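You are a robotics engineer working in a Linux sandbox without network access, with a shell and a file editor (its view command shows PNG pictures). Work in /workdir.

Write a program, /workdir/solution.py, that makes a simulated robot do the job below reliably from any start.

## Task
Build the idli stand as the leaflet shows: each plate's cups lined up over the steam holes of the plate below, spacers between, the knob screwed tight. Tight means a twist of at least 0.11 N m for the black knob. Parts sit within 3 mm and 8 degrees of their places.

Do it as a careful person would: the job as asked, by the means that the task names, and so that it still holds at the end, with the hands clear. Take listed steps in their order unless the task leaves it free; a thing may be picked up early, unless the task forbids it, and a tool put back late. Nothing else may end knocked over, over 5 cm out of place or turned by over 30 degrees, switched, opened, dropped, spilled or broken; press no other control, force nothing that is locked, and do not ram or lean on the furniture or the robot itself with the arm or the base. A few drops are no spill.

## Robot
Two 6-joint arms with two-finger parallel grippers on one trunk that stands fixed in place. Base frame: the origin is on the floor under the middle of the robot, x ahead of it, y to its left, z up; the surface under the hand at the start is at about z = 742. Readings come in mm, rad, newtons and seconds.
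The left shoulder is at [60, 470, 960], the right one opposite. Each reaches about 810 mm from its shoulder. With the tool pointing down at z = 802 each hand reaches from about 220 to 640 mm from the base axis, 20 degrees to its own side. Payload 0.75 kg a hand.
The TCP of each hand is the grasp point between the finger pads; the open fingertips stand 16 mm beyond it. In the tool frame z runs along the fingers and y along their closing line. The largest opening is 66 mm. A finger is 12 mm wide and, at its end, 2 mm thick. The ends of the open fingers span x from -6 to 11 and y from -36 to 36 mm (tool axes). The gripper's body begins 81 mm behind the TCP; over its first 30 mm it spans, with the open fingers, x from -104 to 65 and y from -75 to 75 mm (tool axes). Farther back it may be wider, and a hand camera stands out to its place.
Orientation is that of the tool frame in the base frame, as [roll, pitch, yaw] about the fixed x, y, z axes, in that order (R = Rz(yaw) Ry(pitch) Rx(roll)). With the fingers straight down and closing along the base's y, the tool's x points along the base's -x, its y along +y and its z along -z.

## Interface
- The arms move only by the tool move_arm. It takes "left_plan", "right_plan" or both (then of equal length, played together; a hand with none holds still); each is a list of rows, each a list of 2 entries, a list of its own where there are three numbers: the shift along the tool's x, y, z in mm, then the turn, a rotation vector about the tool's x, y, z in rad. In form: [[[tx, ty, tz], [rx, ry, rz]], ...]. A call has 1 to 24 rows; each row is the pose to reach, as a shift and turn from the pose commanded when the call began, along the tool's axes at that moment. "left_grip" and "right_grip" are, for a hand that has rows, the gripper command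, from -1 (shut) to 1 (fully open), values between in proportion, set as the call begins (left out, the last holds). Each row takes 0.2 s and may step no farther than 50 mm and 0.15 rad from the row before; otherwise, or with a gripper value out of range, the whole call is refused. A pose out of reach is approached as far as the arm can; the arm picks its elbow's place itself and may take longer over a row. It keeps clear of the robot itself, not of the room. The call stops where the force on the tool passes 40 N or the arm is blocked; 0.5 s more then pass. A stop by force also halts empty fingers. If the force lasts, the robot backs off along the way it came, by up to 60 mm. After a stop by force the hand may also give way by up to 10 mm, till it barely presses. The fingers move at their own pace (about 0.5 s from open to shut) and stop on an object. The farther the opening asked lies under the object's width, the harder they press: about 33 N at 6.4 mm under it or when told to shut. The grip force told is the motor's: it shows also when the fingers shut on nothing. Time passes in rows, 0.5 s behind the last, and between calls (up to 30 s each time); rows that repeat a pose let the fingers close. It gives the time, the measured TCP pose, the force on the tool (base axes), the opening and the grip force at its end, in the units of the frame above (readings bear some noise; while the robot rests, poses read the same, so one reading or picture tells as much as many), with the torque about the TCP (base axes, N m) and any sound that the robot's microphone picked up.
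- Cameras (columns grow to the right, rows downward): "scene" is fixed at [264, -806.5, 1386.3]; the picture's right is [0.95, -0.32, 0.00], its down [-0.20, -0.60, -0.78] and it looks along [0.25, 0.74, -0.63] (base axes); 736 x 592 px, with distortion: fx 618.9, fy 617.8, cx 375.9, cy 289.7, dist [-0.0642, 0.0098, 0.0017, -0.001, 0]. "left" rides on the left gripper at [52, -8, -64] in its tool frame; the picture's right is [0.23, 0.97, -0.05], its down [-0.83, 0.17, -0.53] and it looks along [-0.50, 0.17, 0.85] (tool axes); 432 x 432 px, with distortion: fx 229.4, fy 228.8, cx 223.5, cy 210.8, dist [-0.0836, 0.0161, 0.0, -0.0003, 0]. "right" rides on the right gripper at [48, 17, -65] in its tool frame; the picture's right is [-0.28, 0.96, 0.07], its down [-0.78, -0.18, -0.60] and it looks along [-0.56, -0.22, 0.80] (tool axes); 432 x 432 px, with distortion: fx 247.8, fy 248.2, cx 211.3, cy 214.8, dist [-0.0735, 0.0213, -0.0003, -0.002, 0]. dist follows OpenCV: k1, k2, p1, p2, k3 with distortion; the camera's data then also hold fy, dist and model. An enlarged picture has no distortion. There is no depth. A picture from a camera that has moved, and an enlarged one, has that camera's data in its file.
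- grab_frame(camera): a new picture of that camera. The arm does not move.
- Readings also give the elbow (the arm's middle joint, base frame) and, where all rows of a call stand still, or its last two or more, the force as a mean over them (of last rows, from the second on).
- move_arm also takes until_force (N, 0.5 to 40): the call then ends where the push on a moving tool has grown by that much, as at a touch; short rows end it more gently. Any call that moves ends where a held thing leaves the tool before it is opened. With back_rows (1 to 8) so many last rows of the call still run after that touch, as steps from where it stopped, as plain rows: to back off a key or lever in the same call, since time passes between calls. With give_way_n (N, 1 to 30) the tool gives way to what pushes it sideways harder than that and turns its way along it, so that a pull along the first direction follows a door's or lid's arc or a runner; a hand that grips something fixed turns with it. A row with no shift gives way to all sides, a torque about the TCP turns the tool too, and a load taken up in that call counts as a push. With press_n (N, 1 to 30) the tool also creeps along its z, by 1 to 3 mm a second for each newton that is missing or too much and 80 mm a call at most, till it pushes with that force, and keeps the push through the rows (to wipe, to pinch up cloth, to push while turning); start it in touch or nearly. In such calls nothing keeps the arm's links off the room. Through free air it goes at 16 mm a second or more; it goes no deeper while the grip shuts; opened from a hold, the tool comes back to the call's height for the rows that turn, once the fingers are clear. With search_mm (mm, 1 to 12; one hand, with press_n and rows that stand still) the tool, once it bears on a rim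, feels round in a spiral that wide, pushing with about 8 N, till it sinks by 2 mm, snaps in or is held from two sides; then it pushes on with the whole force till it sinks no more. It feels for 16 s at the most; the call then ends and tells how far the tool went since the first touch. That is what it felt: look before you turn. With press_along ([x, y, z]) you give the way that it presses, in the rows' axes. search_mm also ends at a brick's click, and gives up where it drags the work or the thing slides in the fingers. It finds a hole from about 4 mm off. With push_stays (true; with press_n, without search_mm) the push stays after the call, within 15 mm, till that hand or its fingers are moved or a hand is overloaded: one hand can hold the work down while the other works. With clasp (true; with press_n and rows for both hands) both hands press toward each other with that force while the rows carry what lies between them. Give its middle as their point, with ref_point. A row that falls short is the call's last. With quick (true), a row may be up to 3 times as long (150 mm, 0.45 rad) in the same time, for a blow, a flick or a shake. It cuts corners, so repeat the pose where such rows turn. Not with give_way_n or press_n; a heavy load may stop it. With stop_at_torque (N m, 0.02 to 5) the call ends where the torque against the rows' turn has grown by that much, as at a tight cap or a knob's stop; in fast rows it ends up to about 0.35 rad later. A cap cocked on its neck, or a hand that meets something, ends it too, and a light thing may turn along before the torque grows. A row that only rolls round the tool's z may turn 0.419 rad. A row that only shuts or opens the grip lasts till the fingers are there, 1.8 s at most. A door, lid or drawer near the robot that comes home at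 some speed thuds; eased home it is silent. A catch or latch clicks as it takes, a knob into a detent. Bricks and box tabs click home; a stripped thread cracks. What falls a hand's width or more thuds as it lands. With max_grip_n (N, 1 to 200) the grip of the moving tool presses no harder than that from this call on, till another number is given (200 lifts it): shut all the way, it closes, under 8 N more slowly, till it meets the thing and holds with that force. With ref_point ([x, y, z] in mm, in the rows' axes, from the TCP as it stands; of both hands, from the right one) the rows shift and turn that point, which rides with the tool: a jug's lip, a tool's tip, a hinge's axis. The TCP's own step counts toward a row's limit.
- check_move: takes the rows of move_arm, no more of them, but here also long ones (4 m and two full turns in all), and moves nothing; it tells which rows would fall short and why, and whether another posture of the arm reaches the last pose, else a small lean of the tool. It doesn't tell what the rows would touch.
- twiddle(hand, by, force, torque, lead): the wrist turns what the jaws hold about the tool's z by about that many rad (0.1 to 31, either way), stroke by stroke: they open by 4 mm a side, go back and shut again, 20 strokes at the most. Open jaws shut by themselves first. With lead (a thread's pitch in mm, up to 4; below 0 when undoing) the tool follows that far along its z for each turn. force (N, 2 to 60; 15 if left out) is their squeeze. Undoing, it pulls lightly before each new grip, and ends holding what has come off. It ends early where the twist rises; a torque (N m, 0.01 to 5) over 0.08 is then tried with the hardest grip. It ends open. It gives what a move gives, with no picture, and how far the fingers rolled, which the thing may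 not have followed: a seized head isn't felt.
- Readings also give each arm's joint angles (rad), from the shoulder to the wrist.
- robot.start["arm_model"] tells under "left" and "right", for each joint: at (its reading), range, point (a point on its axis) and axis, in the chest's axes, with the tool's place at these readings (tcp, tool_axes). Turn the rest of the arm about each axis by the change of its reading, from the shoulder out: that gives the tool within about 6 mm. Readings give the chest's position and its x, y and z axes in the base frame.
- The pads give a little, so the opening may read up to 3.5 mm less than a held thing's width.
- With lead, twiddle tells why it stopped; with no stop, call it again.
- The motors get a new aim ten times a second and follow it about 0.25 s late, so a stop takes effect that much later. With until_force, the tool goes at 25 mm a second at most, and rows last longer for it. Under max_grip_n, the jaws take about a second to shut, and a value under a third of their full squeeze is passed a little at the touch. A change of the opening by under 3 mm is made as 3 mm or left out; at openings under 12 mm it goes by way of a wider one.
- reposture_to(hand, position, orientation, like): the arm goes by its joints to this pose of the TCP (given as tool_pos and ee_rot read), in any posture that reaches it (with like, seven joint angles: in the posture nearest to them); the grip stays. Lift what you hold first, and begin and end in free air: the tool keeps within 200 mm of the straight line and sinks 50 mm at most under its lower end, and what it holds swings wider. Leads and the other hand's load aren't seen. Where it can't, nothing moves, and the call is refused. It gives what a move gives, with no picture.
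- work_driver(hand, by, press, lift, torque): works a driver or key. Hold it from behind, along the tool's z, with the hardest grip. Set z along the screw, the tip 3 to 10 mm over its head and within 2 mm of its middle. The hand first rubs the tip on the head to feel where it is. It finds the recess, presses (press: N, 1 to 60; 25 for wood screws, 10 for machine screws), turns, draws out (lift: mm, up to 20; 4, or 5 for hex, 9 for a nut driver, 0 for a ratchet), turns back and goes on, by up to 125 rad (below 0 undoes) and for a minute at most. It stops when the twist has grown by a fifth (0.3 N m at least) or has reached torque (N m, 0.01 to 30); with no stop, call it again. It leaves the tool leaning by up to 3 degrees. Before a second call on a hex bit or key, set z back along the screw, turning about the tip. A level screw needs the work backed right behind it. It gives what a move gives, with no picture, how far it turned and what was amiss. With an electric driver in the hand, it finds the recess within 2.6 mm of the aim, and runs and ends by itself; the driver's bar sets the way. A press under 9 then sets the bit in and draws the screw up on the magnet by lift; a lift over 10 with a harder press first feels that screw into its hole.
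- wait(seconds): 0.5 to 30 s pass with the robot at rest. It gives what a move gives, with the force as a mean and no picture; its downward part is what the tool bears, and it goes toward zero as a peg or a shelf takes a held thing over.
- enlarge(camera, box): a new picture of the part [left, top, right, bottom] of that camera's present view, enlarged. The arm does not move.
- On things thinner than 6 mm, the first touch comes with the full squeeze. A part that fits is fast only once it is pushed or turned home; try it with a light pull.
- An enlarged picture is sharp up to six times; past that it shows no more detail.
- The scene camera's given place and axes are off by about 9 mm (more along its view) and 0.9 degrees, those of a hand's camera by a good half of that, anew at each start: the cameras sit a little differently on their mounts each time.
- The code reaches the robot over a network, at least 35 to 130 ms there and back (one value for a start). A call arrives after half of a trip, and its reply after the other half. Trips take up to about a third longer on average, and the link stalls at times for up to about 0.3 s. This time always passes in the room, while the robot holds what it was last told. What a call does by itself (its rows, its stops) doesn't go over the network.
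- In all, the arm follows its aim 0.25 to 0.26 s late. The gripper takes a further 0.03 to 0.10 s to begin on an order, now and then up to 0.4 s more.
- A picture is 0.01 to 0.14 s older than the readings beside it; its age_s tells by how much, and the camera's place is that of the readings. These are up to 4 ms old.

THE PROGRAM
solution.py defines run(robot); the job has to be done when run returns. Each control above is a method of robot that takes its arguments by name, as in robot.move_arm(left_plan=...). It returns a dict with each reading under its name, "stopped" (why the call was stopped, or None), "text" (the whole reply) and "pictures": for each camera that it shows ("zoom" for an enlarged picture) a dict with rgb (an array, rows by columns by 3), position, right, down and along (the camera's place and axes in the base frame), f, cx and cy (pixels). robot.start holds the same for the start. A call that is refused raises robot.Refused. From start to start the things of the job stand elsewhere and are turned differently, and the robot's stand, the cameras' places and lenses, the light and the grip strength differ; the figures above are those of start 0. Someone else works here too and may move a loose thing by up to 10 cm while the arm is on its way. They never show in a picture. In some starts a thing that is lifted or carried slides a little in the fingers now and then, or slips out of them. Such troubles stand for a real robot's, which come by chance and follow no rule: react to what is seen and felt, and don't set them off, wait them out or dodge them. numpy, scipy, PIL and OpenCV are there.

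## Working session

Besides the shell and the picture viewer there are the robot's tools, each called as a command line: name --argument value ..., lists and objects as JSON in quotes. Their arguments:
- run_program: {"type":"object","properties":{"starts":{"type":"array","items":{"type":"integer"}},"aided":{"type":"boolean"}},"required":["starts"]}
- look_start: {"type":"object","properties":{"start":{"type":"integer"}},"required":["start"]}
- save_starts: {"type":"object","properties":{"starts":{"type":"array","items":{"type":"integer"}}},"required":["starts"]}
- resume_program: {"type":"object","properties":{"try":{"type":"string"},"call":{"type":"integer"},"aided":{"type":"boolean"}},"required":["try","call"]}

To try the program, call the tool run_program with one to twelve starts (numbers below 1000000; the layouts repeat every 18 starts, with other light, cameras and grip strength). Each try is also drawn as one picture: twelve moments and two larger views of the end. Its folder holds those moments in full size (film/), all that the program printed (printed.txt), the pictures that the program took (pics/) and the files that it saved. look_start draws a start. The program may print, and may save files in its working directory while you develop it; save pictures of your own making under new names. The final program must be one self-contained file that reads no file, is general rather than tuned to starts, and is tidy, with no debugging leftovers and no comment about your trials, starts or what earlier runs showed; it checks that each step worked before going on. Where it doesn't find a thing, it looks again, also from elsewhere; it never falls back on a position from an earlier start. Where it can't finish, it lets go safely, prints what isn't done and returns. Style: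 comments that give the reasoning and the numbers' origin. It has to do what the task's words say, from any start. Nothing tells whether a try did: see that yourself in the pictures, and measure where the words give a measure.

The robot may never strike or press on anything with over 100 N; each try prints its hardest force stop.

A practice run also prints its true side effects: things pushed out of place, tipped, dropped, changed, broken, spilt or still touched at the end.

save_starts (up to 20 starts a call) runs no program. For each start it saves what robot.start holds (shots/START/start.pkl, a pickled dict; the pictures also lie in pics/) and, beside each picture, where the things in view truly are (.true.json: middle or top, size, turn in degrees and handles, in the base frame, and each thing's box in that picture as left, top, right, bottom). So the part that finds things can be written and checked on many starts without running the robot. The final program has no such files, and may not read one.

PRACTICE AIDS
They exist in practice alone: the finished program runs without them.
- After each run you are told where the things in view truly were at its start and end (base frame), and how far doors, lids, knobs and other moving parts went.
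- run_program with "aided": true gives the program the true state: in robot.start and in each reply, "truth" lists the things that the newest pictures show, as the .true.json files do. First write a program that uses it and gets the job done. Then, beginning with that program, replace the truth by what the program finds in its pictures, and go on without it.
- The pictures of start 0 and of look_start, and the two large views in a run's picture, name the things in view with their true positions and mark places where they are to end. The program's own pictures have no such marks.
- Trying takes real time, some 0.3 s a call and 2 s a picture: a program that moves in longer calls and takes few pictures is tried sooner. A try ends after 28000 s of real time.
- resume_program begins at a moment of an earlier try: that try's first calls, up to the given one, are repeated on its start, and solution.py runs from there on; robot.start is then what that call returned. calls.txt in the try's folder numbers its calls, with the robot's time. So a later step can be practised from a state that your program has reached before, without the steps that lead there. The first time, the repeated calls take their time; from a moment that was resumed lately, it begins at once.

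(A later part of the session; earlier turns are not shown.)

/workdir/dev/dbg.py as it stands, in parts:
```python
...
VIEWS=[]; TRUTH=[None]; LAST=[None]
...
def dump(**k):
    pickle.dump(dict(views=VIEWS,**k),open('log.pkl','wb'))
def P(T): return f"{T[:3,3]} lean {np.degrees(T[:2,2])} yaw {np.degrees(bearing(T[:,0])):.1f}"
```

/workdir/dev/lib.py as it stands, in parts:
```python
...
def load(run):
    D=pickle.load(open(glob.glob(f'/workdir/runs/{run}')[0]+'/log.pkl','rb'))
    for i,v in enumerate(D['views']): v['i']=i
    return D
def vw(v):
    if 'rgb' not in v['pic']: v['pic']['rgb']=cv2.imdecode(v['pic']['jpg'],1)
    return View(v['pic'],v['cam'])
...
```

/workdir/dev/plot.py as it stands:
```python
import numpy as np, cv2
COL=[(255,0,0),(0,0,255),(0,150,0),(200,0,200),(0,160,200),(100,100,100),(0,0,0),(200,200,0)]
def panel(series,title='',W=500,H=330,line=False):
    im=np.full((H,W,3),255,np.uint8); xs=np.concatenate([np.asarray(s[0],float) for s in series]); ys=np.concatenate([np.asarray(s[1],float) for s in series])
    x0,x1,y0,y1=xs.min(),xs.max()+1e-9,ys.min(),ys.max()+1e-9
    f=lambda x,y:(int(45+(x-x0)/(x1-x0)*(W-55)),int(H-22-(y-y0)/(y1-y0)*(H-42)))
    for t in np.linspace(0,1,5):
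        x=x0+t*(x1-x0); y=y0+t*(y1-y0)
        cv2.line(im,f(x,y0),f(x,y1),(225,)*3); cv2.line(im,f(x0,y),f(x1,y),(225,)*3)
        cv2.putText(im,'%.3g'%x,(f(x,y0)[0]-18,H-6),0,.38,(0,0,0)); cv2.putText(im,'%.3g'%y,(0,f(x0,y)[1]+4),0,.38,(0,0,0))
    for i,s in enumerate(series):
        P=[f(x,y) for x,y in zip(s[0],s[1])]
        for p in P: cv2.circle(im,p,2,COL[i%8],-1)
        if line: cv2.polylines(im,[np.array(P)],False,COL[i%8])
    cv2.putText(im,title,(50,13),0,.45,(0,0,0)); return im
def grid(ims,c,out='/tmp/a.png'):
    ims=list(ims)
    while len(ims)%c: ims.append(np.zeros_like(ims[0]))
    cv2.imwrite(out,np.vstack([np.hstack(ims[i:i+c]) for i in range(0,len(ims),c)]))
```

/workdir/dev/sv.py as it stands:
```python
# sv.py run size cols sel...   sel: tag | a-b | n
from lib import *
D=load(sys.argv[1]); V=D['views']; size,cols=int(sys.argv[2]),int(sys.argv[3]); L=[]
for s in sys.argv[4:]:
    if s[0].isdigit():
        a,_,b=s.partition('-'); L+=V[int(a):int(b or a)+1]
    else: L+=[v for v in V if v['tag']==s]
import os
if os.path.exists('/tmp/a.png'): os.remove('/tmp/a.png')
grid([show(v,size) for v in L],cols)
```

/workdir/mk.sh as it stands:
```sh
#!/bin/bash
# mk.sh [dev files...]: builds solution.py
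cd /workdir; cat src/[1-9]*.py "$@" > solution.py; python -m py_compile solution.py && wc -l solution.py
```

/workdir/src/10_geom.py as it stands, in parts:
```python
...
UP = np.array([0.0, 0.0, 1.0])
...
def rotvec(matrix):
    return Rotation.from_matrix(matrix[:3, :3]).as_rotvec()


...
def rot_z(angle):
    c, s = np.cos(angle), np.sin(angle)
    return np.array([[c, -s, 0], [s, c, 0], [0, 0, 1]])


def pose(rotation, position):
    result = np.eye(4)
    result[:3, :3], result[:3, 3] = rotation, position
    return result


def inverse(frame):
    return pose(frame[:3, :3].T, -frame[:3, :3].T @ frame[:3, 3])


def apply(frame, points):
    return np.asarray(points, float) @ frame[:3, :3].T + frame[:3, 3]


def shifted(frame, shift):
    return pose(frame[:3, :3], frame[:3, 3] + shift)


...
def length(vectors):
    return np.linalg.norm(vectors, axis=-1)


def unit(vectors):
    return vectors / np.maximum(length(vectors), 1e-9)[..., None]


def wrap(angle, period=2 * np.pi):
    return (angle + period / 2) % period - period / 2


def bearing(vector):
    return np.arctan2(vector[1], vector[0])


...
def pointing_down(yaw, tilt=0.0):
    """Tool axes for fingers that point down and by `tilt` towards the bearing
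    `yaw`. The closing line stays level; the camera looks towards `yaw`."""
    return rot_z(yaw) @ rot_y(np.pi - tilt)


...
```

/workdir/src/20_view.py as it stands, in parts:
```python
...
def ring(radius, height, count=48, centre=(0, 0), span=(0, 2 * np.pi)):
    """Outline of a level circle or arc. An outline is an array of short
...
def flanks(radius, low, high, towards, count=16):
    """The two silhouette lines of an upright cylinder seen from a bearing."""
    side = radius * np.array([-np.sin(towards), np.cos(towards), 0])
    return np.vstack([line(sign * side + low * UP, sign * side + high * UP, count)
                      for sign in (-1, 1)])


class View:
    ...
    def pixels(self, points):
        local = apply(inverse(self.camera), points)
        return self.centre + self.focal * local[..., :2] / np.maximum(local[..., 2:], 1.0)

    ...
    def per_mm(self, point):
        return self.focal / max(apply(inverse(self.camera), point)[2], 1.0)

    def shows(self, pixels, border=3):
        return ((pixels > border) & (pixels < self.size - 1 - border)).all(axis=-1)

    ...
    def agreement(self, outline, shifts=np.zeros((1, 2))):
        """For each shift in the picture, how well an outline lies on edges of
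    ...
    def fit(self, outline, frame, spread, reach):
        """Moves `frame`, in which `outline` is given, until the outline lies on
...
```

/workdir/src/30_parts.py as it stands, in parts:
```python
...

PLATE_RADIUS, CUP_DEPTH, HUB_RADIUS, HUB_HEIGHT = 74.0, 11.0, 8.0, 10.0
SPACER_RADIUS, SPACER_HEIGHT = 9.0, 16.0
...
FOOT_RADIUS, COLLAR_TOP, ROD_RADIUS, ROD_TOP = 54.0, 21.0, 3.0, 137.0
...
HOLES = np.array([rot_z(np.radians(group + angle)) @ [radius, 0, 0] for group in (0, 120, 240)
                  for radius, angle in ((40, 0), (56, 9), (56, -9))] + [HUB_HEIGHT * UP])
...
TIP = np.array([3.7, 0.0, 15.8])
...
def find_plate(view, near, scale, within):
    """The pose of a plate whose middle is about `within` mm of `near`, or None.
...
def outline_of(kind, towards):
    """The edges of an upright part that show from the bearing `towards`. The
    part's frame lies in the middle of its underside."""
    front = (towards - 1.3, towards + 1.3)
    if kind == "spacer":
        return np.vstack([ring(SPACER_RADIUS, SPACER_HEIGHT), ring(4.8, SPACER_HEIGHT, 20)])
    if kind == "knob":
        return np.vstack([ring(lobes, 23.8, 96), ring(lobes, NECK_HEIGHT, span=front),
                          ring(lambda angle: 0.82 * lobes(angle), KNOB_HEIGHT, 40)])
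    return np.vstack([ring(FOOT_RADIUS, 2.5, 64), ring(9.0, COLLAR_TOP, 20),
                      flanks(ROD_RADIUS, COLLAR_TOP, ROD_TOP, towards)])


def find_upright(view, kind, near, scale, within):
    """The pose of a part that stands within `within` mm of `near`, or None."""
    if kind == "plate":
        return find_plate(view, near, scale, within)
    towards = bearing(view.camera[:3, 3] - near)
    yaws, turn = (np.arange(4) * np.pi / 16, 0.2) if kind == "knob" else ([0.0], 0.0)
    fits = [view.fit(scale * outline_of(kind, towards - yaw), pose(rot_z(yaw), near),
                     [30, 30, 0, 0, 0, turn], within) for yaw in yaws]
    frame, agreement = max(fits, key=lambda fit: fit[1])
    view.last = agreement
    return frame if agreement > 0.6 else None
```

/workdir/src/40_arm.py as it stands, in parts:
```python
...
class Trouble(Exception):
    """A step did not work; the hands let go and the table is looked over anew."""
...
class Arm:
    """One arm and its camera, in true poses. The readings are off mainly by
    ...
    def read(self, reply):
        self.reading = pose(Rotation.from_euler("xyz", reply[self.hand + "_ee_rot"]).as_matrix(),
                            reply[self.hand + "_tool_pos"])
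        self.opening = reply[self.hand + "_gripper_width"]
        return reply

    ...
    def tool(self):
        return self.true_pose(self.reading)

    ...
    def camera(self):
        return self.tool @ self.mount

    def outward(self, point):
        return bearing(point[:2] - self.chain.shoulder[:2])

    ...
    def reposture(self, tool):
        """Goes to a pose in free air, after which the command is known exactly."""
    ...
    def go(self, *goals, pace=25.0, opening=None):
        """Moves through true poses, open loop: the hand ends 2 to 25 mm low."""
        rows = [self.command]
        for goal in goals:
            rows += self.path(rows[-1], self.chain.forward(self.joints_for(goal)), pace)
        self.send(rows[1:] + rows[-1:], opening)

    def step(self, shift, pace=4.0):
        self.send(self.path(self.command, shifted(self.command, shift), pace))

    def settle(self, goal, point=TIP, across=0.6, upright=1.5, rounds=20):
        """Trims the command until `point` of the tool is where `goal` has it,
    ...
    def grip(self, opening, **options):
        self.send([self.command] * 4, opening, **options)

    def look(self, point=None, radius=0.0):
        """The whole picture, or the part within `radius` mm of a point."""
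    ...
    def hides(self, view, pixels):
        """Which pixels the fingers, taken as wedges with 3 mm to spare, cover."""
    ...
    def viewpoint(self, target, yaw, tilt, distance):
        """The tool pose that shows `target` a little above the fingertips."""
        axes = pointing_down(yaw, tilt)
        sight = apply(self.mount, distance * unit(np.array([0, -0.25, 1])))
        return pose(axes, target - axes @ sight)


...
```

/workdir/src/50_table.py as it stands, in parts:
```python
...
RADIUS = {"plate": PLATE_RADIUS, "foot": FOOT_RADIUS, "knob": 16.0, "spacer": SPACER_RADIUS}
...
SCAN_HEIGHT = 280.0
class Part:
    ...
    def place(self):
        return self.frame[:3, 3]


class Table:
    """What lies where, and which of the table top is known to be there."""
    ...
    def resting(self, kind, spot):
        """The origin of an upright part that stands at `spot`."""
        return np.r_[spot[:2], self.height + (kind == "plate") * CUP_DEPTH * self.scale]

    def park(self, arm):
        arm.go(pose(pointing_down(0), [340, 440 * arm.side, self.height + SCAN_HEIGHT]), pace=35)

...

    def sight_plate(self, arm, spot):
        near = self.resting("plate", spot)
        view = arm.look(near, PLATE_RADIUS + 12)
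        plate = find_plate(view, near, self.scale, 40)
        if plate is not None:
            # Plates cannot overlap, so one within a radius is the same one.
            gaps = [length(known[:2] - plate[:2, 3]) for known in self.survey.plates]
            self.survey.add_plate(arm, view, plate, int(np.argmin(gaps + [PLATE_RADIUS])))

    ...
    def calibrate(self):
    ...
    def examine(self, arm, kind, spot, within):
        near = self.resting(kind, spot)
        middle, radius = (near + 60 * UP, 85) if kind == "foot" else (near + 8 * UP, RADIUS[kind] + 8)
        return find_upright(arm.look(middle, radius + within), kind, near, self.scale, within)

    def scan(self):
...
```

View /tmp/a.png

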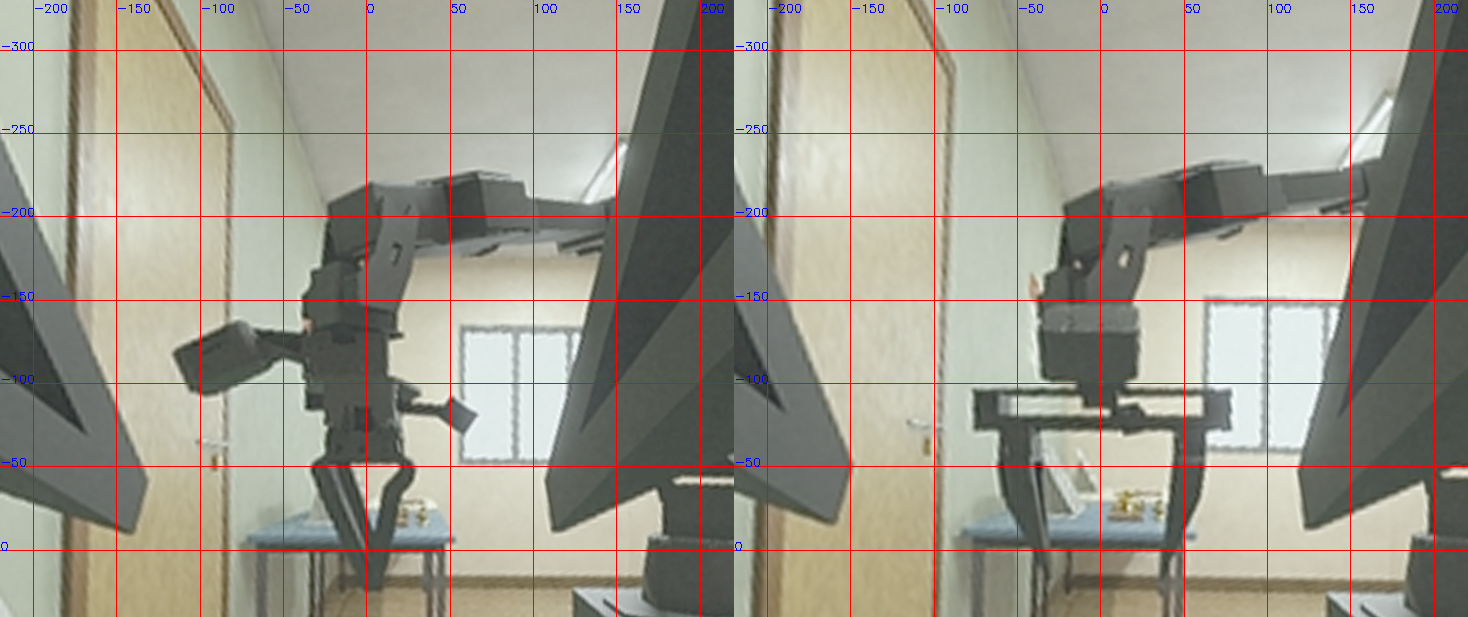

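```bash
cd /workdir
python - <<'E'
s=open('/workdir/src/30_parts.py').read()
s=s.replace('''    if kind == "spacer":
        return np.vstack([ring(SPACER_RADIUS, SPACER_HEIGHT), ring(4.8, SPACER_HEIGHT, 20)])
''','''    if kind == "plate":
        return np.vstack([ring(2.35, 0, 12, hole) for hole in HOLES[:9]]
                         + [ring(CUP_RADIUS, 0, 24, -hole) for hole in HOLES[:9:3]]
                         + [ring(HUB_RADIUS, HUB_HEIGHT, 24), ring(4.8, HUB_HEIGHT, 16)])
    if kind == "spacer":
        return np.vstack([ring(SPACER_RADIUS, SPACER_HEIGHT), ring(4.8, SPACER_HEIGHT, 20),
                          ring(SPACER_RADIUS, 0, 12, span=front)])
    if kind == "rod":
        return np.vstack([flanks(ROD_RADIUS, -17, -1, towards), ring(ROD_RADIUS, -17, 8, span=front),
                          ring(2.1, 0, 16)])
''')
s=s.replace("PLATE_RADIUS, CUP_DEPTH, HUB_RADIUS, HUB_HEIGHT = 74.0, 11.0, 8.0, 10.0","PLATE_RADIUS, CUP_RADIUS, CUP_DEPTH = 74.0, 27.0, 11.0\nHUB_RADIUS, HUB_HEIGHT, HUB_BELOW = 8.0, 10.0, 3.0")
open('/workdir/src/30_parts.py','w').write(s)
E
cat > dev/e6.py <<'E'

def at(yaw,tilt,p,point=TIP):
    R=pointing_down(yaw,tilt); return pose(R,p-R@point)
GZ={'plate':1.5,'spacer':5,'knob':9,'foot':100}
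def track(T,arm,kind,frame,spread,reach):
    s=T.scale
    view=arm.look(apply(frame,[0,0,8]),RADIUS[kind]+8+reach)
    o=s*outline_of(kind,bearing(apply(inverse(frame),view.camera[:3,3])))
    px=view.pixels(apply(frame,o[:,0])); keep=view.shows(px)
    if kind in('plate','foot'): keep&=~arm.hides(view,px)
    f,a=view.fit(o[keep],frame,spread,reach)
    d=inverse(frame)@f; print('  track',view.n,kind,f'{a:.2f}',d[:3,3],np.degrees(rotvec(d)))
    return f if a>0.45 else None
def creep(arm,goal,point,step=2.,log=True):
    L=[]; lag0=None
    for i in range(200):
        gap=apply(goal,point)-apply(arm.tool,point); L.append(-gap)
        lag=arm.reading[2,3]-arm.command[2,3]
        if gap[2]>-0.8 or lag>8: break
        arm.step(np.r_[np.clip(0.5*gap[:2],-1,1),max(gap[2],-step)],9)
    R=rot_z(arm.outward(goal[:3,3])); L=np.array(L)@R
    if log:
        for k in range(3): print('   creep',' '.join('%.1f'%v for v in L[:,k]))
    print('   lag',round(lag,1),'F',LAST[0][arm.hand+'_ft_force'])
    return lag<=8
def pick(T,arm,part,yaw,tilt):
    kind=part.kind
    arm.go(arm.viewpoint(part.place,yaw,min(tilt,.3),330) if 0 else at(yaw,tilt,np.r_[part.place[:2],T.height+200]),opening=42 if kind=='knob' else 30)
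    if kind!='foot':
        f=T.examine(arm,kind,part.place,10)
        if f is None: raise Trouble('gone')
        part.frame=f; part.frame[2,3]=T.resting(kind,part.place)[2]
    g=lambda:at(yaw,tilt,part.place+UP*(GZ[kind]+4.7*np.sin(tilt)),TIP*[kind!='knob',1,1])
    arm.go(shifted(g(),[0,0,55 if kind=='foot' else 40]))
    f=track(T,arm,kind,pose(rot_z(bearing(part.frame[:,0])),part.place),[9,9,2*(kind=='plate'),0,0,.1*(kind in('plate','knob'))],5)
    if f is None: raise Trouble('gone')
    part.frame=f; G=g()
    arm.settle(shifted(G,[0,0,45 if kind=='foot' else 22]),across=1.5,upright=5); arm.settle(G,across=.8)
    arm.grip(0); print('grip',kind,arm.hand,arm.opening)
    held=inverse(arm.tool)@part.frame
    arm.step(60*UP,8)
    return inhand(T,arm,kind,held)
def inhand(T,arm,kind,held):
    f=track(T,arm,kind,arm.tool@held,[3,3,2,.1,.1,.1*(kind in('plate','knob'))],4)
    if f is None: raise Trouble('not in hand')
    print('  held',P(f),arm.opening); return inverse(arm.tool)@f
def rod(T,arm,spot,tilt):
    tip=np.r_[spot[:2],T.height+ROD_TOP*T.scale]; A=[];B=[]
    for turn in (-.8,.8,0):
        arm.go(at(arm.outward(spot)+turn,tilt,tip+50*UP),opening=66)
        view=arm.look(tip-8*UP,16)
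        f,a=view.fit(T.scale*outline_of('rod',bearing(view.camera[:3,3]-tip)),pose(np.eye(3),tip),[9,9,0,0,0,0],5)
        d=unit(f[:3,3]-view.camera[:3,3]); M=np.eye(3)-np.outer(d,d); A.append(M); B.append(M@f[:3,3]); print('  rod',view.n,f[:3,3],round(a,2))
    A=np.vstack(A);B=np.concatenate(B); x=np.linalg.lstsq(A,B,rcond=None)[0]; print('  tip',x,length((A@x-B).reshape(-1,3)))
    return x
def run(robot):
    arms=[Arm(robot,h) for h in ('left','right')]; T=Table(arms); L,R=arms
    dist=lambda a,p:length(p[:2]-a.chain.shoulder[:2])
    try:
        T.calibrate(); T.scan(); s=T.scale; z=T.height
        foot=[p for p in T.parts if p.kind=='foot'][0]; site=np.array([420,-95,z])
        yaw=R.outward(foot.place); held=pick(T,R,foot,yaw,.3)
        G=pose(rot_z(bearing((R.tool@held)[:,0])),site)@inverse(held)
        R.go(shifted(G,[0,0,45])); R.settle(shifted(G,[0,0,12]),across=2,upright=4); creep(R,G,TIP,3); R.grip(30); R.step(90*UP,10); T.park(R)
        level=z+COLLAR_TOP*s; pyaw=None
        for kind in ('plate','spacer')*3+('plate','knob'):
          for k in range(3):
           try:
            arm,part=min(((a,p) for a in (arms if kind!='knob' else [R]) for p in T.parts if p.kind==kind),key=lambda ap:dist(ap[0],ap[1].place))
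            tilt=max(0,(dist(arm,site)-545)/220,(dist(arm,part.place)-560)/220)
            print('==',kind,arm.hand,'tilt',tilt,LAST[0]['time'])
            tip=rod(T,arm,site,tilt*1.5); site[:2]=tip[:2]
            y0,y1=arm.outward(part.place),arm.outward(site); turn=y1-y0
            if kind=='plate' and pyaw is not None:
                e=wrap(pyaw+np.pi/3-bearing(part.frame[:,0])-turn,2*np.pi/3); y0-=e*.8; turn+=e
            if kind=='knob': y0+=wrap(bearing(part.frame[:,0])-y0,np.pi/4)
            if kind=='spacer' and arm is L: y0=0.5; turn=y1-y0
            held=pick(T,arm,part,y0,tilt); break
           except Trouble as e:
            print(e); arm.go(shifted(arm.tool,[0,0,z+200-arm.tool[2,3]]),opening=66); T.park(arm); T.scan(); T.parts=[p for p in T.parts if length(p.place[:2]-site[:2])>60]
          T.parts.remove(part)
          yw=bearing(part.frame[:,0])+turn; below=HUB_BELOW*s*(kind=='plate')
          goal=lambda h:pose(rot_z(yw),[tip[0],tip[1],h+below])@inverse(held)
          G=goal(tip[2]+55); arm.go(shifted(arm.tool,[0,0,G[2,3]-arm.tool[2,3]]),G,pace=15)
          held=inhand(T,arm,kind,held); mouth=apply(held,[0,0,-below])
          o=arms[arm is L]; o.go(o.viewpoint(tip,-o.side*1.5,1.1,330))
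          arm.settle(goal(tip[2]+18),mouth,1,3); o.look(tip,30,tag='obs'); VIEWS[-1]['notes'].append((apply(arm.tool@held,s*outline_of(kind,0)),0))
          ok=creep(arm,goal(tip[2]-20),mouth); arm.look(apply(arm.tool,mouth),25,tag='in'); o.look(tip-50*UP,100,tag='obs')
          if kind=='knob':
              for i in range(5):
                  r=arm.read(robot.twiddle(hand=arm.hand,by=20,force=15,torque=0.15,lead=1.0)); print(r['text'][:600]); o.look(tip-50*UP,100,tag='obs'); print(P(arm.tool))
              arm.command=arm.reading; arm.step(80*UP,8); T.park(arm); break
          if not ok: print('blocked'); break
          creep(arm,goal(max(level,tip[2]-88)),mouth,4); o.look(tip-50*UP,100,tag='obs')
          arm.grip(30); arm.step((tip[2]+60-arm.tool[2,3])*UP,10); o.look(tip-50*UP,100,tag='obs'); T.park(o)
          if kind=='plate':
              arm.go(at(y1,tilt,tip+60*UP),opening=66); near=np.r_[tip[:2],level+below]
              f=find_plate(arm.look(near,85),near,s,10); print('  on stand',P(f),(f[2,3]-z)/s); pyaw=bearing(f[:,0]); level=f[2,3]+HUB_HEIGHT*s
          else: level+=SPACER_HEIGHT*s
          T.park(arm)
    except Exception: traceback.print_exc()
    dump(scale=T.scale,table=T.height)
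E
./mk.sh dev/dbg.py dev/e6.py
```

```text
905 solution.py
```

run_program --starts '[0]' --aided true

```text
start 0: the program ran to its end; ended at 191 s after 170 calls; force stops 0; side effects: none; picture: runs/008_start0/film.png
truly, at the start (base frame, mm): idli stand foot middle [493.0, -49.0, 808.0], turned -9.0 degrees; idli plate middle [507.0, 101.0, 752.0], turned -77.0 degrees; steel spacer middle [344.0, 114.0, 750.0], turned 44.0 degrees; idli plate middle [509.0, -240.0, 752.0], turned -27.0 degrees; steel spacer middle [372.0, 131.0, 750.0], turned 6.0 degrees; idli plate middle [439.0, 274.0, 752.0], turned -4.0 degrees; steel spacer middle [266.0, -149.0, 750.0], turned -101.0 degrees; idli plate middle [328.0, -366.0, 752.0], turned -75.0 degrees; black knob middle [295.0, -5.0, 755.0], turned -92.0 degrees; leaflet middle [761.0, -154.0, 876.0], turned -82.0 degrees
truly, at the end (base frame, mm): idli stand foot middle [493.0, -48.0, 808.0], turned -9.0 degrees; idli plate middle [507.0, 101.0, 752.0], turned -77.0 degrees; steel spacer middle [344.0, 114.0, 750.0], turned 44.0 degrees; idli plate middle [509.0, -240.0, 752.0], turned -27.0 degrees; steel spacer middle [372.0, 131.0, 750.0], turned 6.0 degrees; idli plate middle [439.0, 274.0, 752.0], turned -4.0 degrees; steel spacer middle [266.0, -149.0, 750.0], turned -101.0 degrees; idli plate middle [328.0, -366.0, 752.0], turned -75.0 degrees; black knob middle [295.0, -5.0, 755.0], turned -92.0 degrees; leaflet middle [761.0, -154.0, 876.0], turned -82.0 degrees
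  track 87 foot 0.70 [0.41 1.05 0.  ] [0. 0. 0.]
grip foot right 5.0
Traceback (most recent call last):
  File "solution.py", line 865, in run
    yaw=R.outward(foot.place); held=pick(T,R,foot,yaw,.3)
                                    ~~~~^^^^^^^^^^^^^^^^^
  File "solution.py", line 844, in pick
    arm.step(60*UP,8)
    ~~~~~~~~^^^^^^^^^
  File "solution.py", line 500, in step
    self.send(self.path(self.command, shifted(self.command, shift), pace))
    ~~~~~~~~~^^^^^^^^^^^^^^^^^^^^^^^^^^^^^^^^^^^^^^^^^^^^^^^^^^^^^^^^^^^^^
  File "solution.py", line 468, in send
    raise Trouble(f"the {self.hand} arm was stopped: {reply['stopped']}")
<run_path>.Trouble: the right arm was stopped: stopped in row 8 (right hand): the held thing left the tool; the commanded pose is now the measured one
```

```bash
cd /workdir && tail -n 6 runs/008_start0/calls.txt | cut -c1-400; ls runs/008_start0 runs/008_start0/film; cd dev; python sv.py 008_start0 600 1 87
```

```text
165 184.1 s move_arm
166 184.9 s move_arm
167 185.7 s move_arm
168 186.5 s move_arm
169 188.1 s move_arm
170 190.9 s move_arm
runs/008_start0:
calls.txt
film
film.png
log.pkl
pics
printed.txt
solution.py

runs/008_start0/film:
00_0s.png
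01_12s.png
02_32s.png
03_46s.png
04_66s.png
05_80s.png
06_100s.png
07_112s.png
08_135s.png
09_152s.png
10_180s.png
11_191s.png
```

View /workdir/runs/008_start0/film.png

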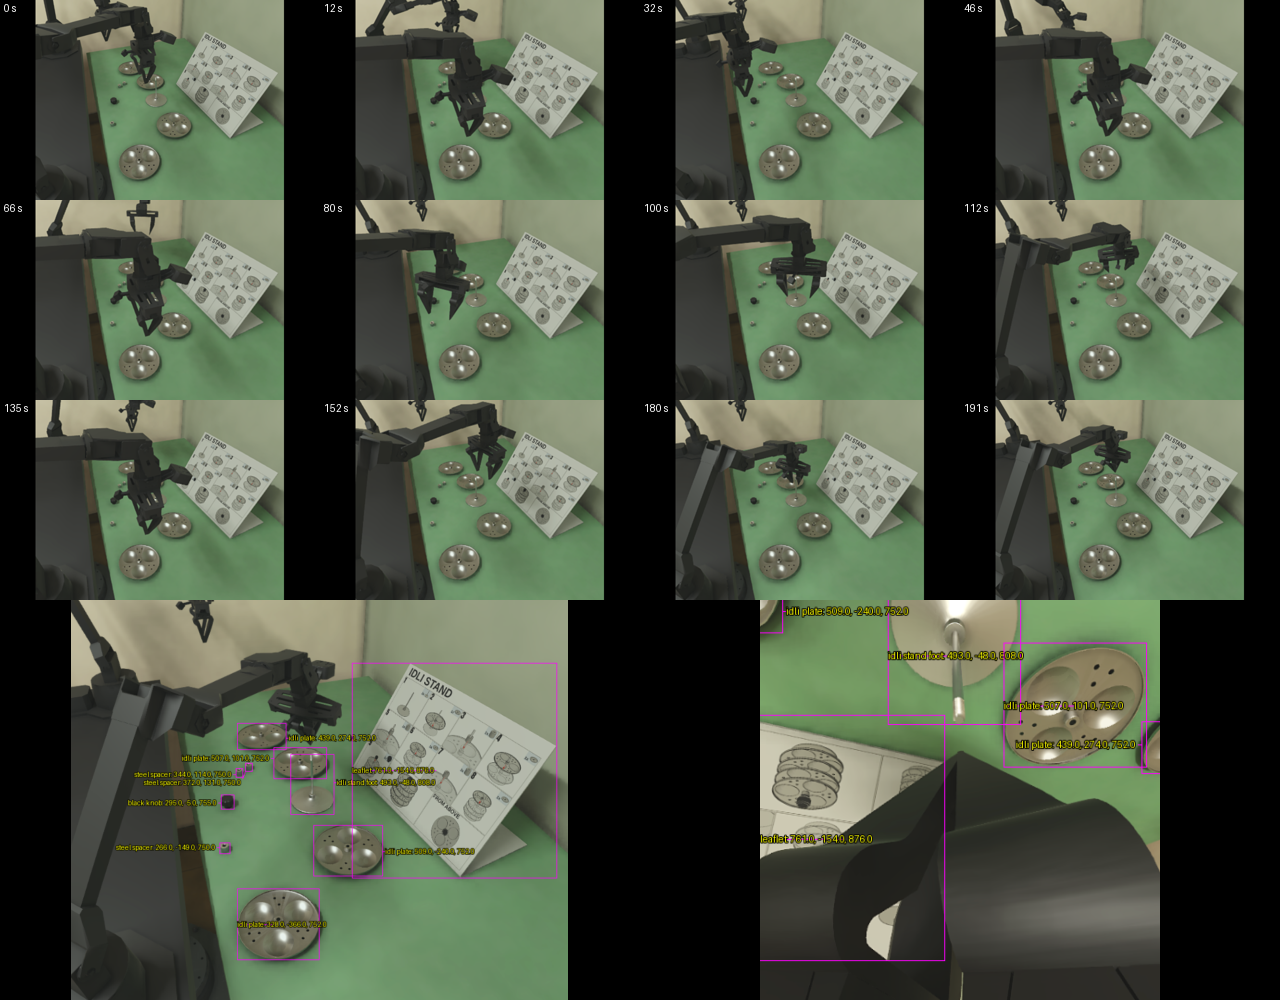

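```bash
cd /workdir && mkdir -p cache && cat >> dev/dbg.py <<'E'
def cached(T,robot):
    import os,glob
    key='cal_%.1f_%.1f.pkl'%(robot.start['left_tool_pos'][0],robot.start['pictures']['left']['f'])
    fs=glob.glob('/workdir/runs/*/'+key)
    if fs:
        A,T.survey.scale,T.survey.table,parts,T.top=pickle.load(open(sorted(fs)[-1],'rb')); T.parts=[Part(*p) for p in parts]
        for a,x in zip(T.arms,A):
            a.zero_errors,a.base_error,a.mount=x; a.reposture(pose(pointing_down(0), [340, 440 * a.side, T.height + SCAN_HEIGHT]))
    else:
        T.calibrate(); T.scan()
        pickle.dump(([(a.zero_errors,a.base_error,a.mount) for a in T.arms],T.scale,T.height,[(p.kind,p.frame) for p in T.parts],T.top),open(key,'wb'))
E
sed -n '1,/^def run/p' dev/e6.py | head -n -1 > dev/e7.py; cat >> dev/e7.py <<'E'
def run(robot):
    arms=[Arm(robot,h) for h in ('left','right')]; T=Table(arms); L,R=arms
    try:
        cached(T,robot); s=T.scale; z=T.height
        foot=[p for p in T.parts if p.kind=='foot'][0]; yaw=R.outward(foot.place)
        L.go(L.viewpoint(foot.place+100*UP,-1.0,1.0,300))
        def st(t):
            r=LAST[0]; L.look(foot.place+90*UP,100,tag='obs'); print(t,apply(R.tool,TIP)-foot.place,R.opening,r['right_finger_force'],r['right_ft_force'],[(t['centre'],t['tilt']) for t in TRUTH[0] if 'foot' in t['name']])
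        G=at(yaw,.3,foot.place+90*UP)
        R.go(shifted(G,[0,0,100]),opening=30); R.settle(shifted(G,[0,0,55]),across=1.5,upright=5); R.settle(G); st('pre')
        R.grip(0); st('grip'); R.look()
        for i in range(4): R.step(np.array([0,-4.,0])); st('side')
        for i in range(14): R.step(5*UP); st('up')
        R.look()
    except Exception: traceback.print_exc()
    dump(scale=T.scale,table=T.height)
E
./mk.sh dev/dbg.py dev/e7.py
```

```text
885 solution.py
```

run_program --starts '[0]' --aided true

```text
start 0: the program ran to its end; ended at 210 s after 210 calls; force stops 0; side effects: wr idli foot is still touched; picture: runs/009_start0/film.png
truly, at the start (base frame, mm): idli stand foot middle [493.0, -49.0, 808.0], turned -9.0 degrees; idli plate middle [507.0, 101.0, 752.0], turned -77.0 degrees; steel spacer middle [344.0, 114.0, 750.0], turned 44.0 degrees; idli plate middle [509.0, -240.0, 752.0], turned -27.0 degrees; steel spacer middle [372.0, 131.0, 750.0], turned 6.0 degrees; idli plate middle [439.0, 274.0, 752.0], turned -4.0 degrees; steel spacer middle [266.0, -149.0, 750.0], turned -101.0 degrees; idli plate middle [328.0, -366.0, 752.0], turned -75.0 degrees; black knob middle [295.0, -5.0, 755.0], turned -92.0 degrees; leaflet middle [761.0, -154.0, 876.0], turned -82.0 degrees
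truly, at the end (base frame, mm): idli stand foot middle [489.0, -66.0, 851.0], turned -8.0 degrees; idli plate middle [507.0, 101.0, 752.0], turned -77.0 degrees; steel spacer middle [344.0, 114.0, 750.0], turned 44.0 degrees; idli plate middle [509.0, -240.0, 752.0], turned -27.0 degrees; steel spacer middle [372.0, 131.0, 750.0], turned 6.0 degrees; idli plate middle [439.0, 274.0, 752.0], turned -4.0 degrees; steel spacer middle [266.0, -149.0, 750.0], turned -101.0 degrees; idli plate middle [328.0, -366.0, 752.0], turned -75.0 degrees; black knob middle [295.0, -5.0, 755.0], turned -92.0 degrees; leaflet middle [761.0, -154.0, 876.0], turned -82.0 degrees
pre [-0.17 -0.45 88.89] 30.0 0.1 [3.2, 3.3, 2.4] [([493.0, -49.0, 808.0], 0)]
grip [-0.27 -0.25 88.89] 5.0 33.5 [0.5, -0.4, 0.4] [([493.0, -49.0, 808.0], 0)]
side [-0.14 -0.29 88.78] 5.0 32.8 [9.9, 9.9, 5.0] [([493.0, -49.0, 808.0], 0)]
side [-1.76 -1.89 88.78] 5.0 33.0 [9.7, 10.2, 3.6] [([491.0, -51.0, 808.0], 0)]
side [-3.39 -4.31 88.68] 5.0 33.5 [9.2, 10.4, 4.2] [([490.0, -53.0, 808.0], 0)]
side [-4.43 -6.93 88.57] 5.0 33.4 [8.1, 10.5, 3.9] [([489.0, -56.0, 808.0], 0)]
up [-5.05 -7.93 88.89] 5.0 32.7 [4.8, 6.6, 0.2] [([488.0, -57.0, 808.0], 0)]
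up [ -6.   -10.24  88.92] 5.0 32.7 [2.9, 3.9, -0.8] [([487.0, -59.0, 808.0], 0)]
up [ -7.39 -12.58  88.95] 5.0 32.9 [2.7, 2.4, -3.6] [([486.0, -61.0, 808.0], 0)]
up [ -8.06 -16.23  88.8 ] 5.0 33.3 [0.5, 1.3, -7.3] [([485.0, -64.0, 808.0], 0)]
up [ -7.91 -18.67  89.45] 5.0 32.9 [1.3, 1.6, -9.2] [([486.0, -67.0, 808.0], 0)]
up [ -8.52 -19.57  90.57] 5.0 33.0 [3.0, 1.2, -9.8] [([485.0, -68.0, 809.0], 1)]
up [ -7.35 -19.34  95.57] 5.0 32.8 [3.3, 2.3, -9.9] [([486.0, -68.0, 815.0], 1)]
up [ -6.68 -18.9  100.57] 5.0 32.9 [3.2, 2.6, -9.7] [([487.0, -67.0, 820.0], 1)]
up [ -7.1  -19.24 106.49] 5.0 32.6 [2.6, 2.9, -9.1] [([486.0, -68.0, 825.0], 1)]
up [ -6.05 -19.09 110.39] 5.0 33.6 [2.7, 3.1, -10.3] [([487.0, -67.0, 829.0], 1)]
up [ -6.46 -18.85 116.71] 5.0 32.8 [2.3, 2.5, -10.5] [([487.0, -68.0, 835.0], 1)]
up [ -6.01 -18.69 120.91] 5.0 33.2 [3.4, 2.4, -9.4] [([487.0, -67.0, 840.0], 0)]
up [ -5.04 -17.96 126.21] 5.0 32.9 [2.2, 2.4, -9.4] [([488.0, -67.0, 845.0], 1)]
up [ -4.58 -17.91 131.32] 5.0 32.7 [3.5, 3.7, -9.8] [([488.0, -66.0, 851.0], 1)]
```

```bash
cd /workdir && python - <<'E'
s=open('/workdir/dev/e6.py').read()
s=s.replace("T.calibrate(); T.scan(); s=T.scale","cached(T,robot); s=T.scale")
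s=s.replace("yaw=R.outward(foot.place); held=pick(T,R,foot,yaw,.3)","""yaw=R.outward(foot.place)
        for k in range(3):
            try: held=pick(T,R,foot,yaw,.3); break
            except Trouble as e: print(e); GZ['foot']-=5""")
open('/workdir/dev/e6.py','w').write(s)
E
./mk.sh dev/dbg.py dev/e6.py
```

```text
919 solution.py
```

run_program --starts '[0]' --aided true

```text
start 0: the program ran to its end; ended at 252 s after 200 calls; force stops 0; side effects: wr idli plate3 is still touched; picture: runs/010_start0/film.png
truly, at the start (base frame, mm): idli stand foot middle [493.0, -49.0, 808.0], turned -9.0 degrees; idli plate middle [507.0, 101.0, 752.0], turned -77.0 degrees; steel spacer middle [344.0, 114.0, 750.0], turned 44.0 degrees; idli plate middle [509.0, -240.0, 752.0], turned -27.0 degrees; steel spacer middle [372.0, 131.0, 750.0], turned 6.0 degrees; idli plate middle [439.0, 274.0, 752.0], turned -4.0 degrees; steel spacer middle [266.0, -149.0, 750.0], turned -101.0 degrees; idli plate middle [328.0, -366.0, 752.0], turned -75.0 degrees; black knob middle [295.0, -5.0, 755.0], turned -92.0 degrees; leaflet middle [761.0, -154.0, 876.0], turned -82.0 degrees
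truly, at the end (base frame, mm): idli stand foot middle [420.0, -92.0, 808.0], turned -9.0 degrees; idli plate middle [507.0, 101.0, 752.0], turned -77.0 degrees; steel spacer middle [344.0, 114.0, 750.0], turned 44.0 degrees; idli plate middle [509.0, -240.0, 752.0], turned -27.0 degrees; steel spacer middle [372.0, 131.0, 750.0], turned 6.0 degrees; idli plate middle [417.0, -88.0, 918.0], turned 16.0 degrees; idli plate middle [421.0, -92.0, 766.0], turned -53.0 degrees; black knob middle [295.0, -5.0, 755.0], turned -92.0 degrees; leaflet middle [761.0, -154.0, 876.0], turned -82.0 degrees
.4
   creep 39.5 37.6 35.4 33.4 30.9 28.9 27.1 23.8 23.2 21.7 18.7 16.2 14.5 13.0 10.8 9.0 6.7 4.2 3.2 0.7
   lag -5.8 F [-0.5, -1.1, 1.9]
   creep -0.5 -0.3 0.2 -0.1 -0.0 0.1 -0.5 -0.4 0.2 -0.4 0.1 -0.1 -0.6 -1.0 -0.1 0.6 0.9 0.1 0.0
   creep 0.4 0.2 0.4 0.2 0.2 0.3 0.4 0.5 0.3 0.3 0.3 0.2 0.2 0.0 -0.2 -0.2 -0.3 -0.4 -0.4
   creep 68.7 64.3 61.2 57.2 53.5 49.8 46.4 41.6 37.4 32.7 29.1 25.5 20.8 15.8 12.9 9.7 5.4 1.4 -0.4
   lag -5.4 F [0.4, 0.7, 2.6]
  on stand [421.78 -94.83 765.72] lean [-0.44 -0.53] yaw -143.8 24.264837288858914
== spacer right tilt 0 129.8
  rod 15 [421.78 -95.08 874.39] 0.54
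  rod 16 [421.79 -94.74 874.39] 0.59
  rod 17 [421.84 -94.73 874.39] 0.46
  tip [421.64 -94.93 874.96] [0.12 0.08 0.1 ]
  track 19 spacer 0.75 [-0.5   0.43  0.  ] [0. 0. 0.]
grip spacer right 15.3
  track 20 spacer 0.77 [-0.48  0.08 -0.14] [ 0.07  0.36 -0.  ]
  held [ 262.72 -157.09  790.49] lean [1.06 1.51] yaw -0.4 15.3
  track 21 spacer 0.74 [ 0.07  0.03 -0.12] [-0.04 -0.07 -0.  ]
  held [417.7  -95.46 922.4 ] lean [0.81 0.95] yaw -11.2 15.3
   creep -0.4 -0.0 0.1 0.4 0.4 -0.0 -0.4 -0.5 0.1 0.5 -0.1 0.3 0.3 -0.1 0.1 -0.0 -0.4 0.1 0.2 -0.5 -0.2
   creep 0.1 -0.3 -0.2 -0.5 -0.2 -0.3 -0.3 -0.3 -0.2 -0.3 -0.1 -0.2 -0.1 -0.0 -0.3 -0.3 0.1 -0.2 -0.1 -0.2 -0.0
   creep 38.3 38.3 36.0 34.5 32.8 30.5 28.7 26.7 25.0 23.8 21.2 19.0 17.1 15.3 13.7 12.3 9.2 6.9 5.5 2.7 0.7
   lag -5.2 F [0.4, 0.4, 3.6]
   creep -0.2 0.2 0.2 0.0 0.0 -0.5 -1.0 -0.6 0.2 0.5 0.7 -0.2 -0.8 -0.6 -0.1 0.3 -0.4 -0.1 0.5
   creep -0.0 -0.1 -0.0 -0.1 0.2 0.1 0.1 0.0 0.1 0.5 0.3 0.3 0.3 0.3 0.5 0.7 0.5 0.0 -0.3
   creep 68.7 63.8 60.8 56.9 53.7 49.7 46.1 40.2 37.5 33.5 29.2 25.3 20.9 17.2 13.2 9.9 5.9 2.3 -0.2
   lag -3.5 F [1.1, 0.8, 2.5]
== plate left tilt 0.5720471078505542 214.4
  rod 27 [421.34 -92.47 874.39] 0.7
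  rod 28 [417.74 -94.2  874.39] 0.65
  rod 29 [418.73 -91.88 874.39] 0.33
  tip [420.95 -94.69 872.83] [0.33 0.27 0.07]
  track 31 plate 0.67 [ 0.31  0.4  -0.06] [ 0.    0.   -0.03]
grip plate left 14.4
  track 32 plate 0.68 [ 1.51 -1.24  0.49] [-1.52  0.02  1.25]
  held [440.95 272.72 801.06] lean [0.52 1.07] yaw 27.1 14.3
  track 33 plate 0.10 [-0.99  0.72 -1.61] [-5.15  0.38 -2.04]
Traceback (most recent call last):
  File "solution.py", line 902, in run
    held=inhand(T,arm,kind,held); mouth=apply(held,[0,0,-below])
  File "solution.py", line 859, in inhand
    if f is None: raise Trouble('not in hand')
                  ^^^^^^^^^^^^^^^^^^^^^^^^^^^^
<run_path>.Trouble: not in hand
```

```bash
cd /workdir; head -n 24 runs/010_start0/printed.txt; cd dev; python sv.py 010_start0 360 5 7 9-13 15 22 23 27 29 31-33
```

```text
  track 0 foot 0.69 [0.2  0.38 0.  ] [0. 0. 0.]
grip foot right 5.0
  track 1 foot 0.72 [ 0.64  1.69 -1.12] [ 0.4 -0.3 -0. ]
  held [489.2  -57.85 775.89] lean [1.33 1.44] yaw -0.6 5.0
   creep 0.3 0.9 0.4 -0.7 -0.7 0.2 -0.1
   creep 0.5 0.7 0.6 0.8 0.7 0.7 0.9
   creep 15.8 15.1 11.8 8.5 5.5 3.0 -0.2
   lag -7.2 F [0.3, 0.9, 0.4]
== plate right tilt 0 41.0
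  rod 2 [419.87 -94.25 874.39] 0.63
  rod 3 [420.32 -93.87 874.39] 0.54
  rod 4 [420.7  -94.12 874.39] 0.54
  tip [420.15 -94.17 874.94] [0.45 0.14 0.35]
  track 6 plate 0.48 [ 0.11 -0.34 -0.49] [ 0.    0.   -0.12]
grip plate right 14.6
  track 7 plate 0.61 [0.25 0.47 0.87] [ 0.14 -2.27  0.13]
  held [ 320.4  -373.34  804.11] lean [3.31 1.52] yaw -166.3 14.6
  track 8 plate 0.60 [-0.07 -0.38 -0.21] [ 0.6  -0.06  0.05]
  held [418.4  -97.51 923.35] lean [0.64 1.47] yaw -140.6 14.6
   creep 0.3 -0.2 0.2 -0.2 -0.5 -0.5 -0.3 -0.3 0.1 -0.0 -0.1 -0.2 -0.3 0.4 0.4 0.8 0.4 -0.6 -0.5 -0.5
   creep 0.2 0.1 0.4 0.1 0.2 0.3 0.1 0.2 0.2 0.2 0.3 0.4 0.1 0.3 0.6 1.1 0.8 0.6 0.5 0.4
   creep 39.5 37.6 35.4 33.4 30.9 28.9 27.1 23.8 23.2 21.7 18.7 16.2 14.5 13.0 10.8 9.0 6.7 4.2 3.2 0.7
   lag -5.8 F [-0.5, -1.1, 1.9]
   creep -0.5 -0.3 0.2 -0.1 -0.0 0.1 -0.5 -0.4 0.2 -0.4 0.1 -0.1 -0.6 -1.0 -0.1 0.6 0.9 0.1 0.0
```

View /tmp/a.png

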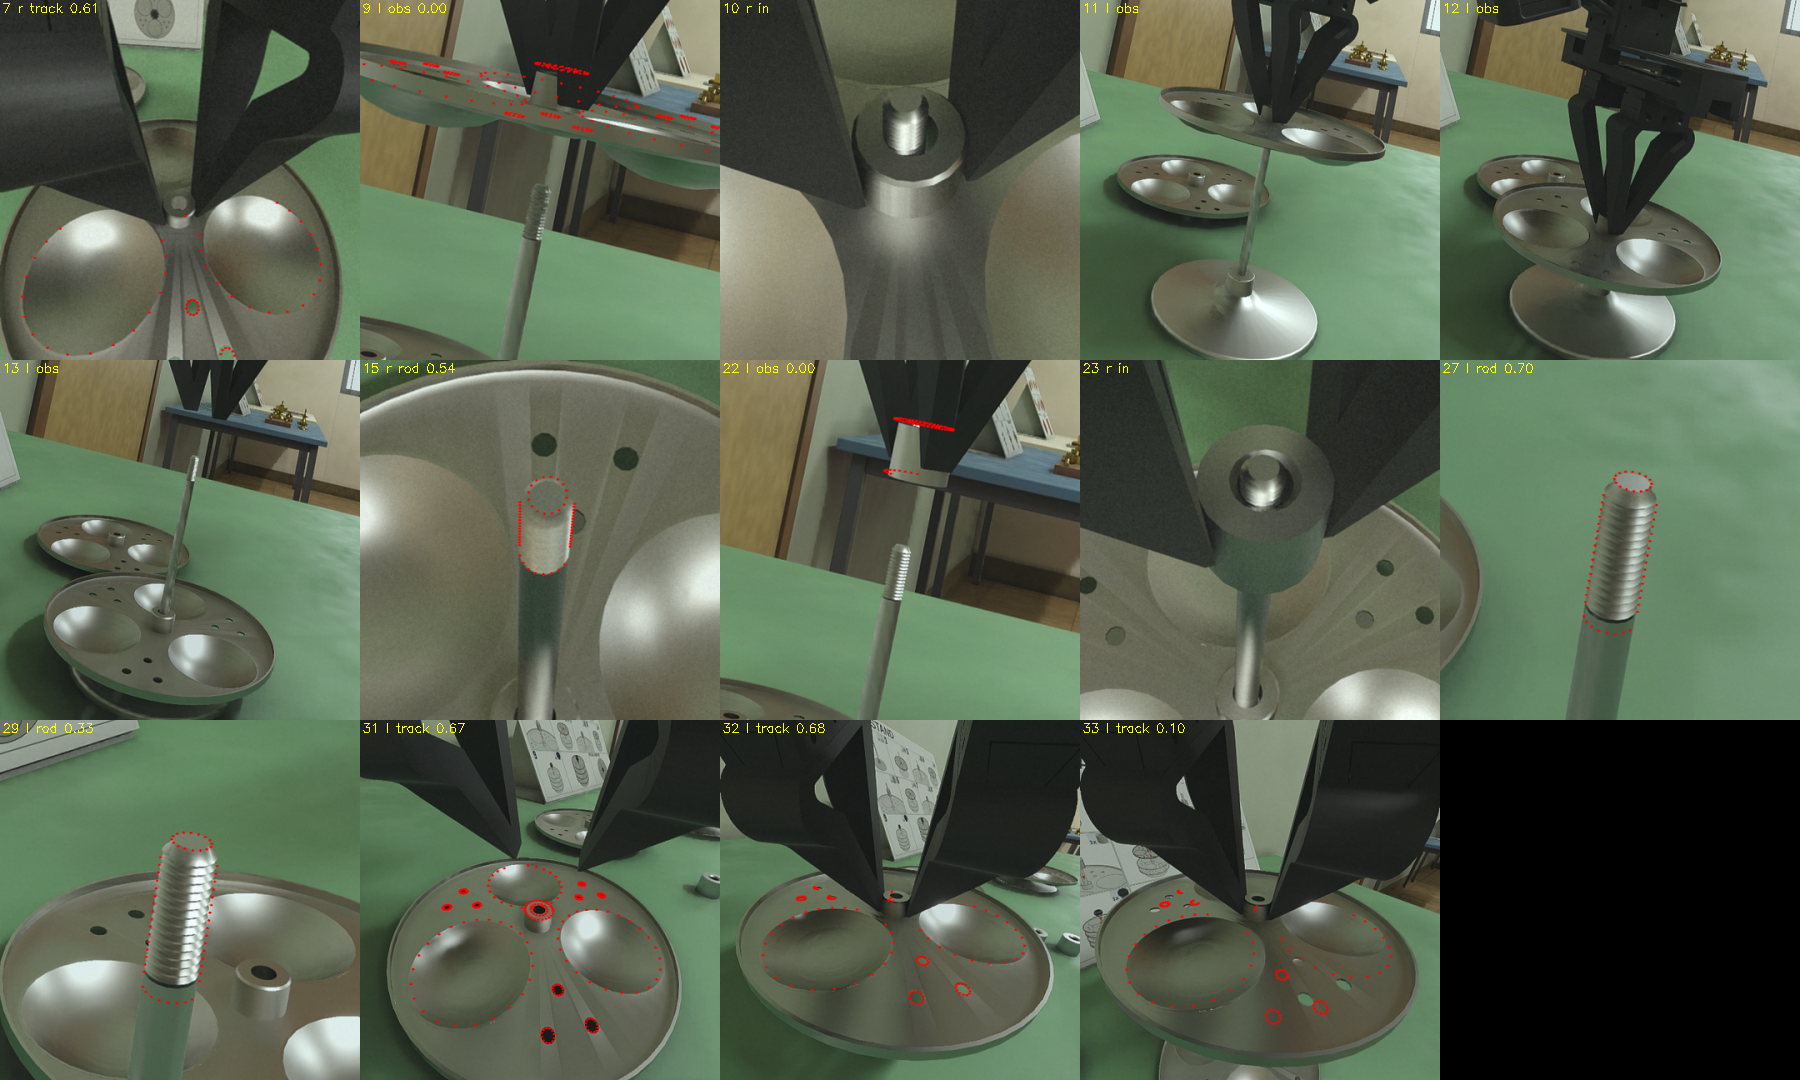

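```bash
cd /workdir/dev && cat > g6.py <<'E'
from lib import *
D=load('010_start0'); V=D['views']; s=D['scale']
D2=load('009_start0')
S=[]
for v in V+D2['views']:
    if v['tag'] in('examine','sight_plate','run') and v['radius']>80:
        view=vw(v); f=find_plate(view,np.r_[v['point'][:2],D['table']+11],s,30)
        if f is not None and view.per_mm(f[:3,3])>1.6: S.append((view,f))
print(len(S))
def scanr(fn,rs,hs,name):
    A=np.array([[np.mean([view.agreement(apply(f,s*fn(r,h)))[0] for view,f in S]) for r in rs] for h in hs])
    mx=ndimage.maximum_filter(A,3)==A
    print(name,[(round(rs[j],2),round(hs[i],2),round(A[i,j],2)) for i,j in zip(*np.nonzero(mx&(A>0.75*A.max())))].__repr__().replace('np.float64',''))
scanr(lambda r,h:ring(r,h),np.arange(69,77,.2),np.arange(-4,7,.4),'rim')
scanr(lambda r,h:np.vstack([ring(r,h,24,-c) for c in HOLES[:9:3]]),np.arange(24,30,.2),np.arange(-2,2,.4),'cup')
scanr(lambda r,h:ring(r,h),np.arange(6,10,.1),np.arange(7,13,.3),'hub')
scanr(lambda r,h:ring(r,h),np.arange(2,6,.1),np.arange(7,13,.3),'bore')
scanr(lambda r,h:np.vstack([ring(r,h,12,c) for c in HOLES[:9]]),np.arange(1.5,3.5,.1),np.arange(-1,1,.25),'hole')
E
python g6.py
```

```text
35
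rim [((73.8), (-0.0), (0.86)), ((72.8), (1.2), (0.84)), ((74.0), (4.0), (0.94))]
cup [((27.2), (1.2), (0.43))]
hub [((7.6), (8.8), (0.58)), ((7.0), (10.0), (0.6))]
bore [((3.8), (10.0), (0.97))]
hole [((2.5), (0.0), (0.97))]
```

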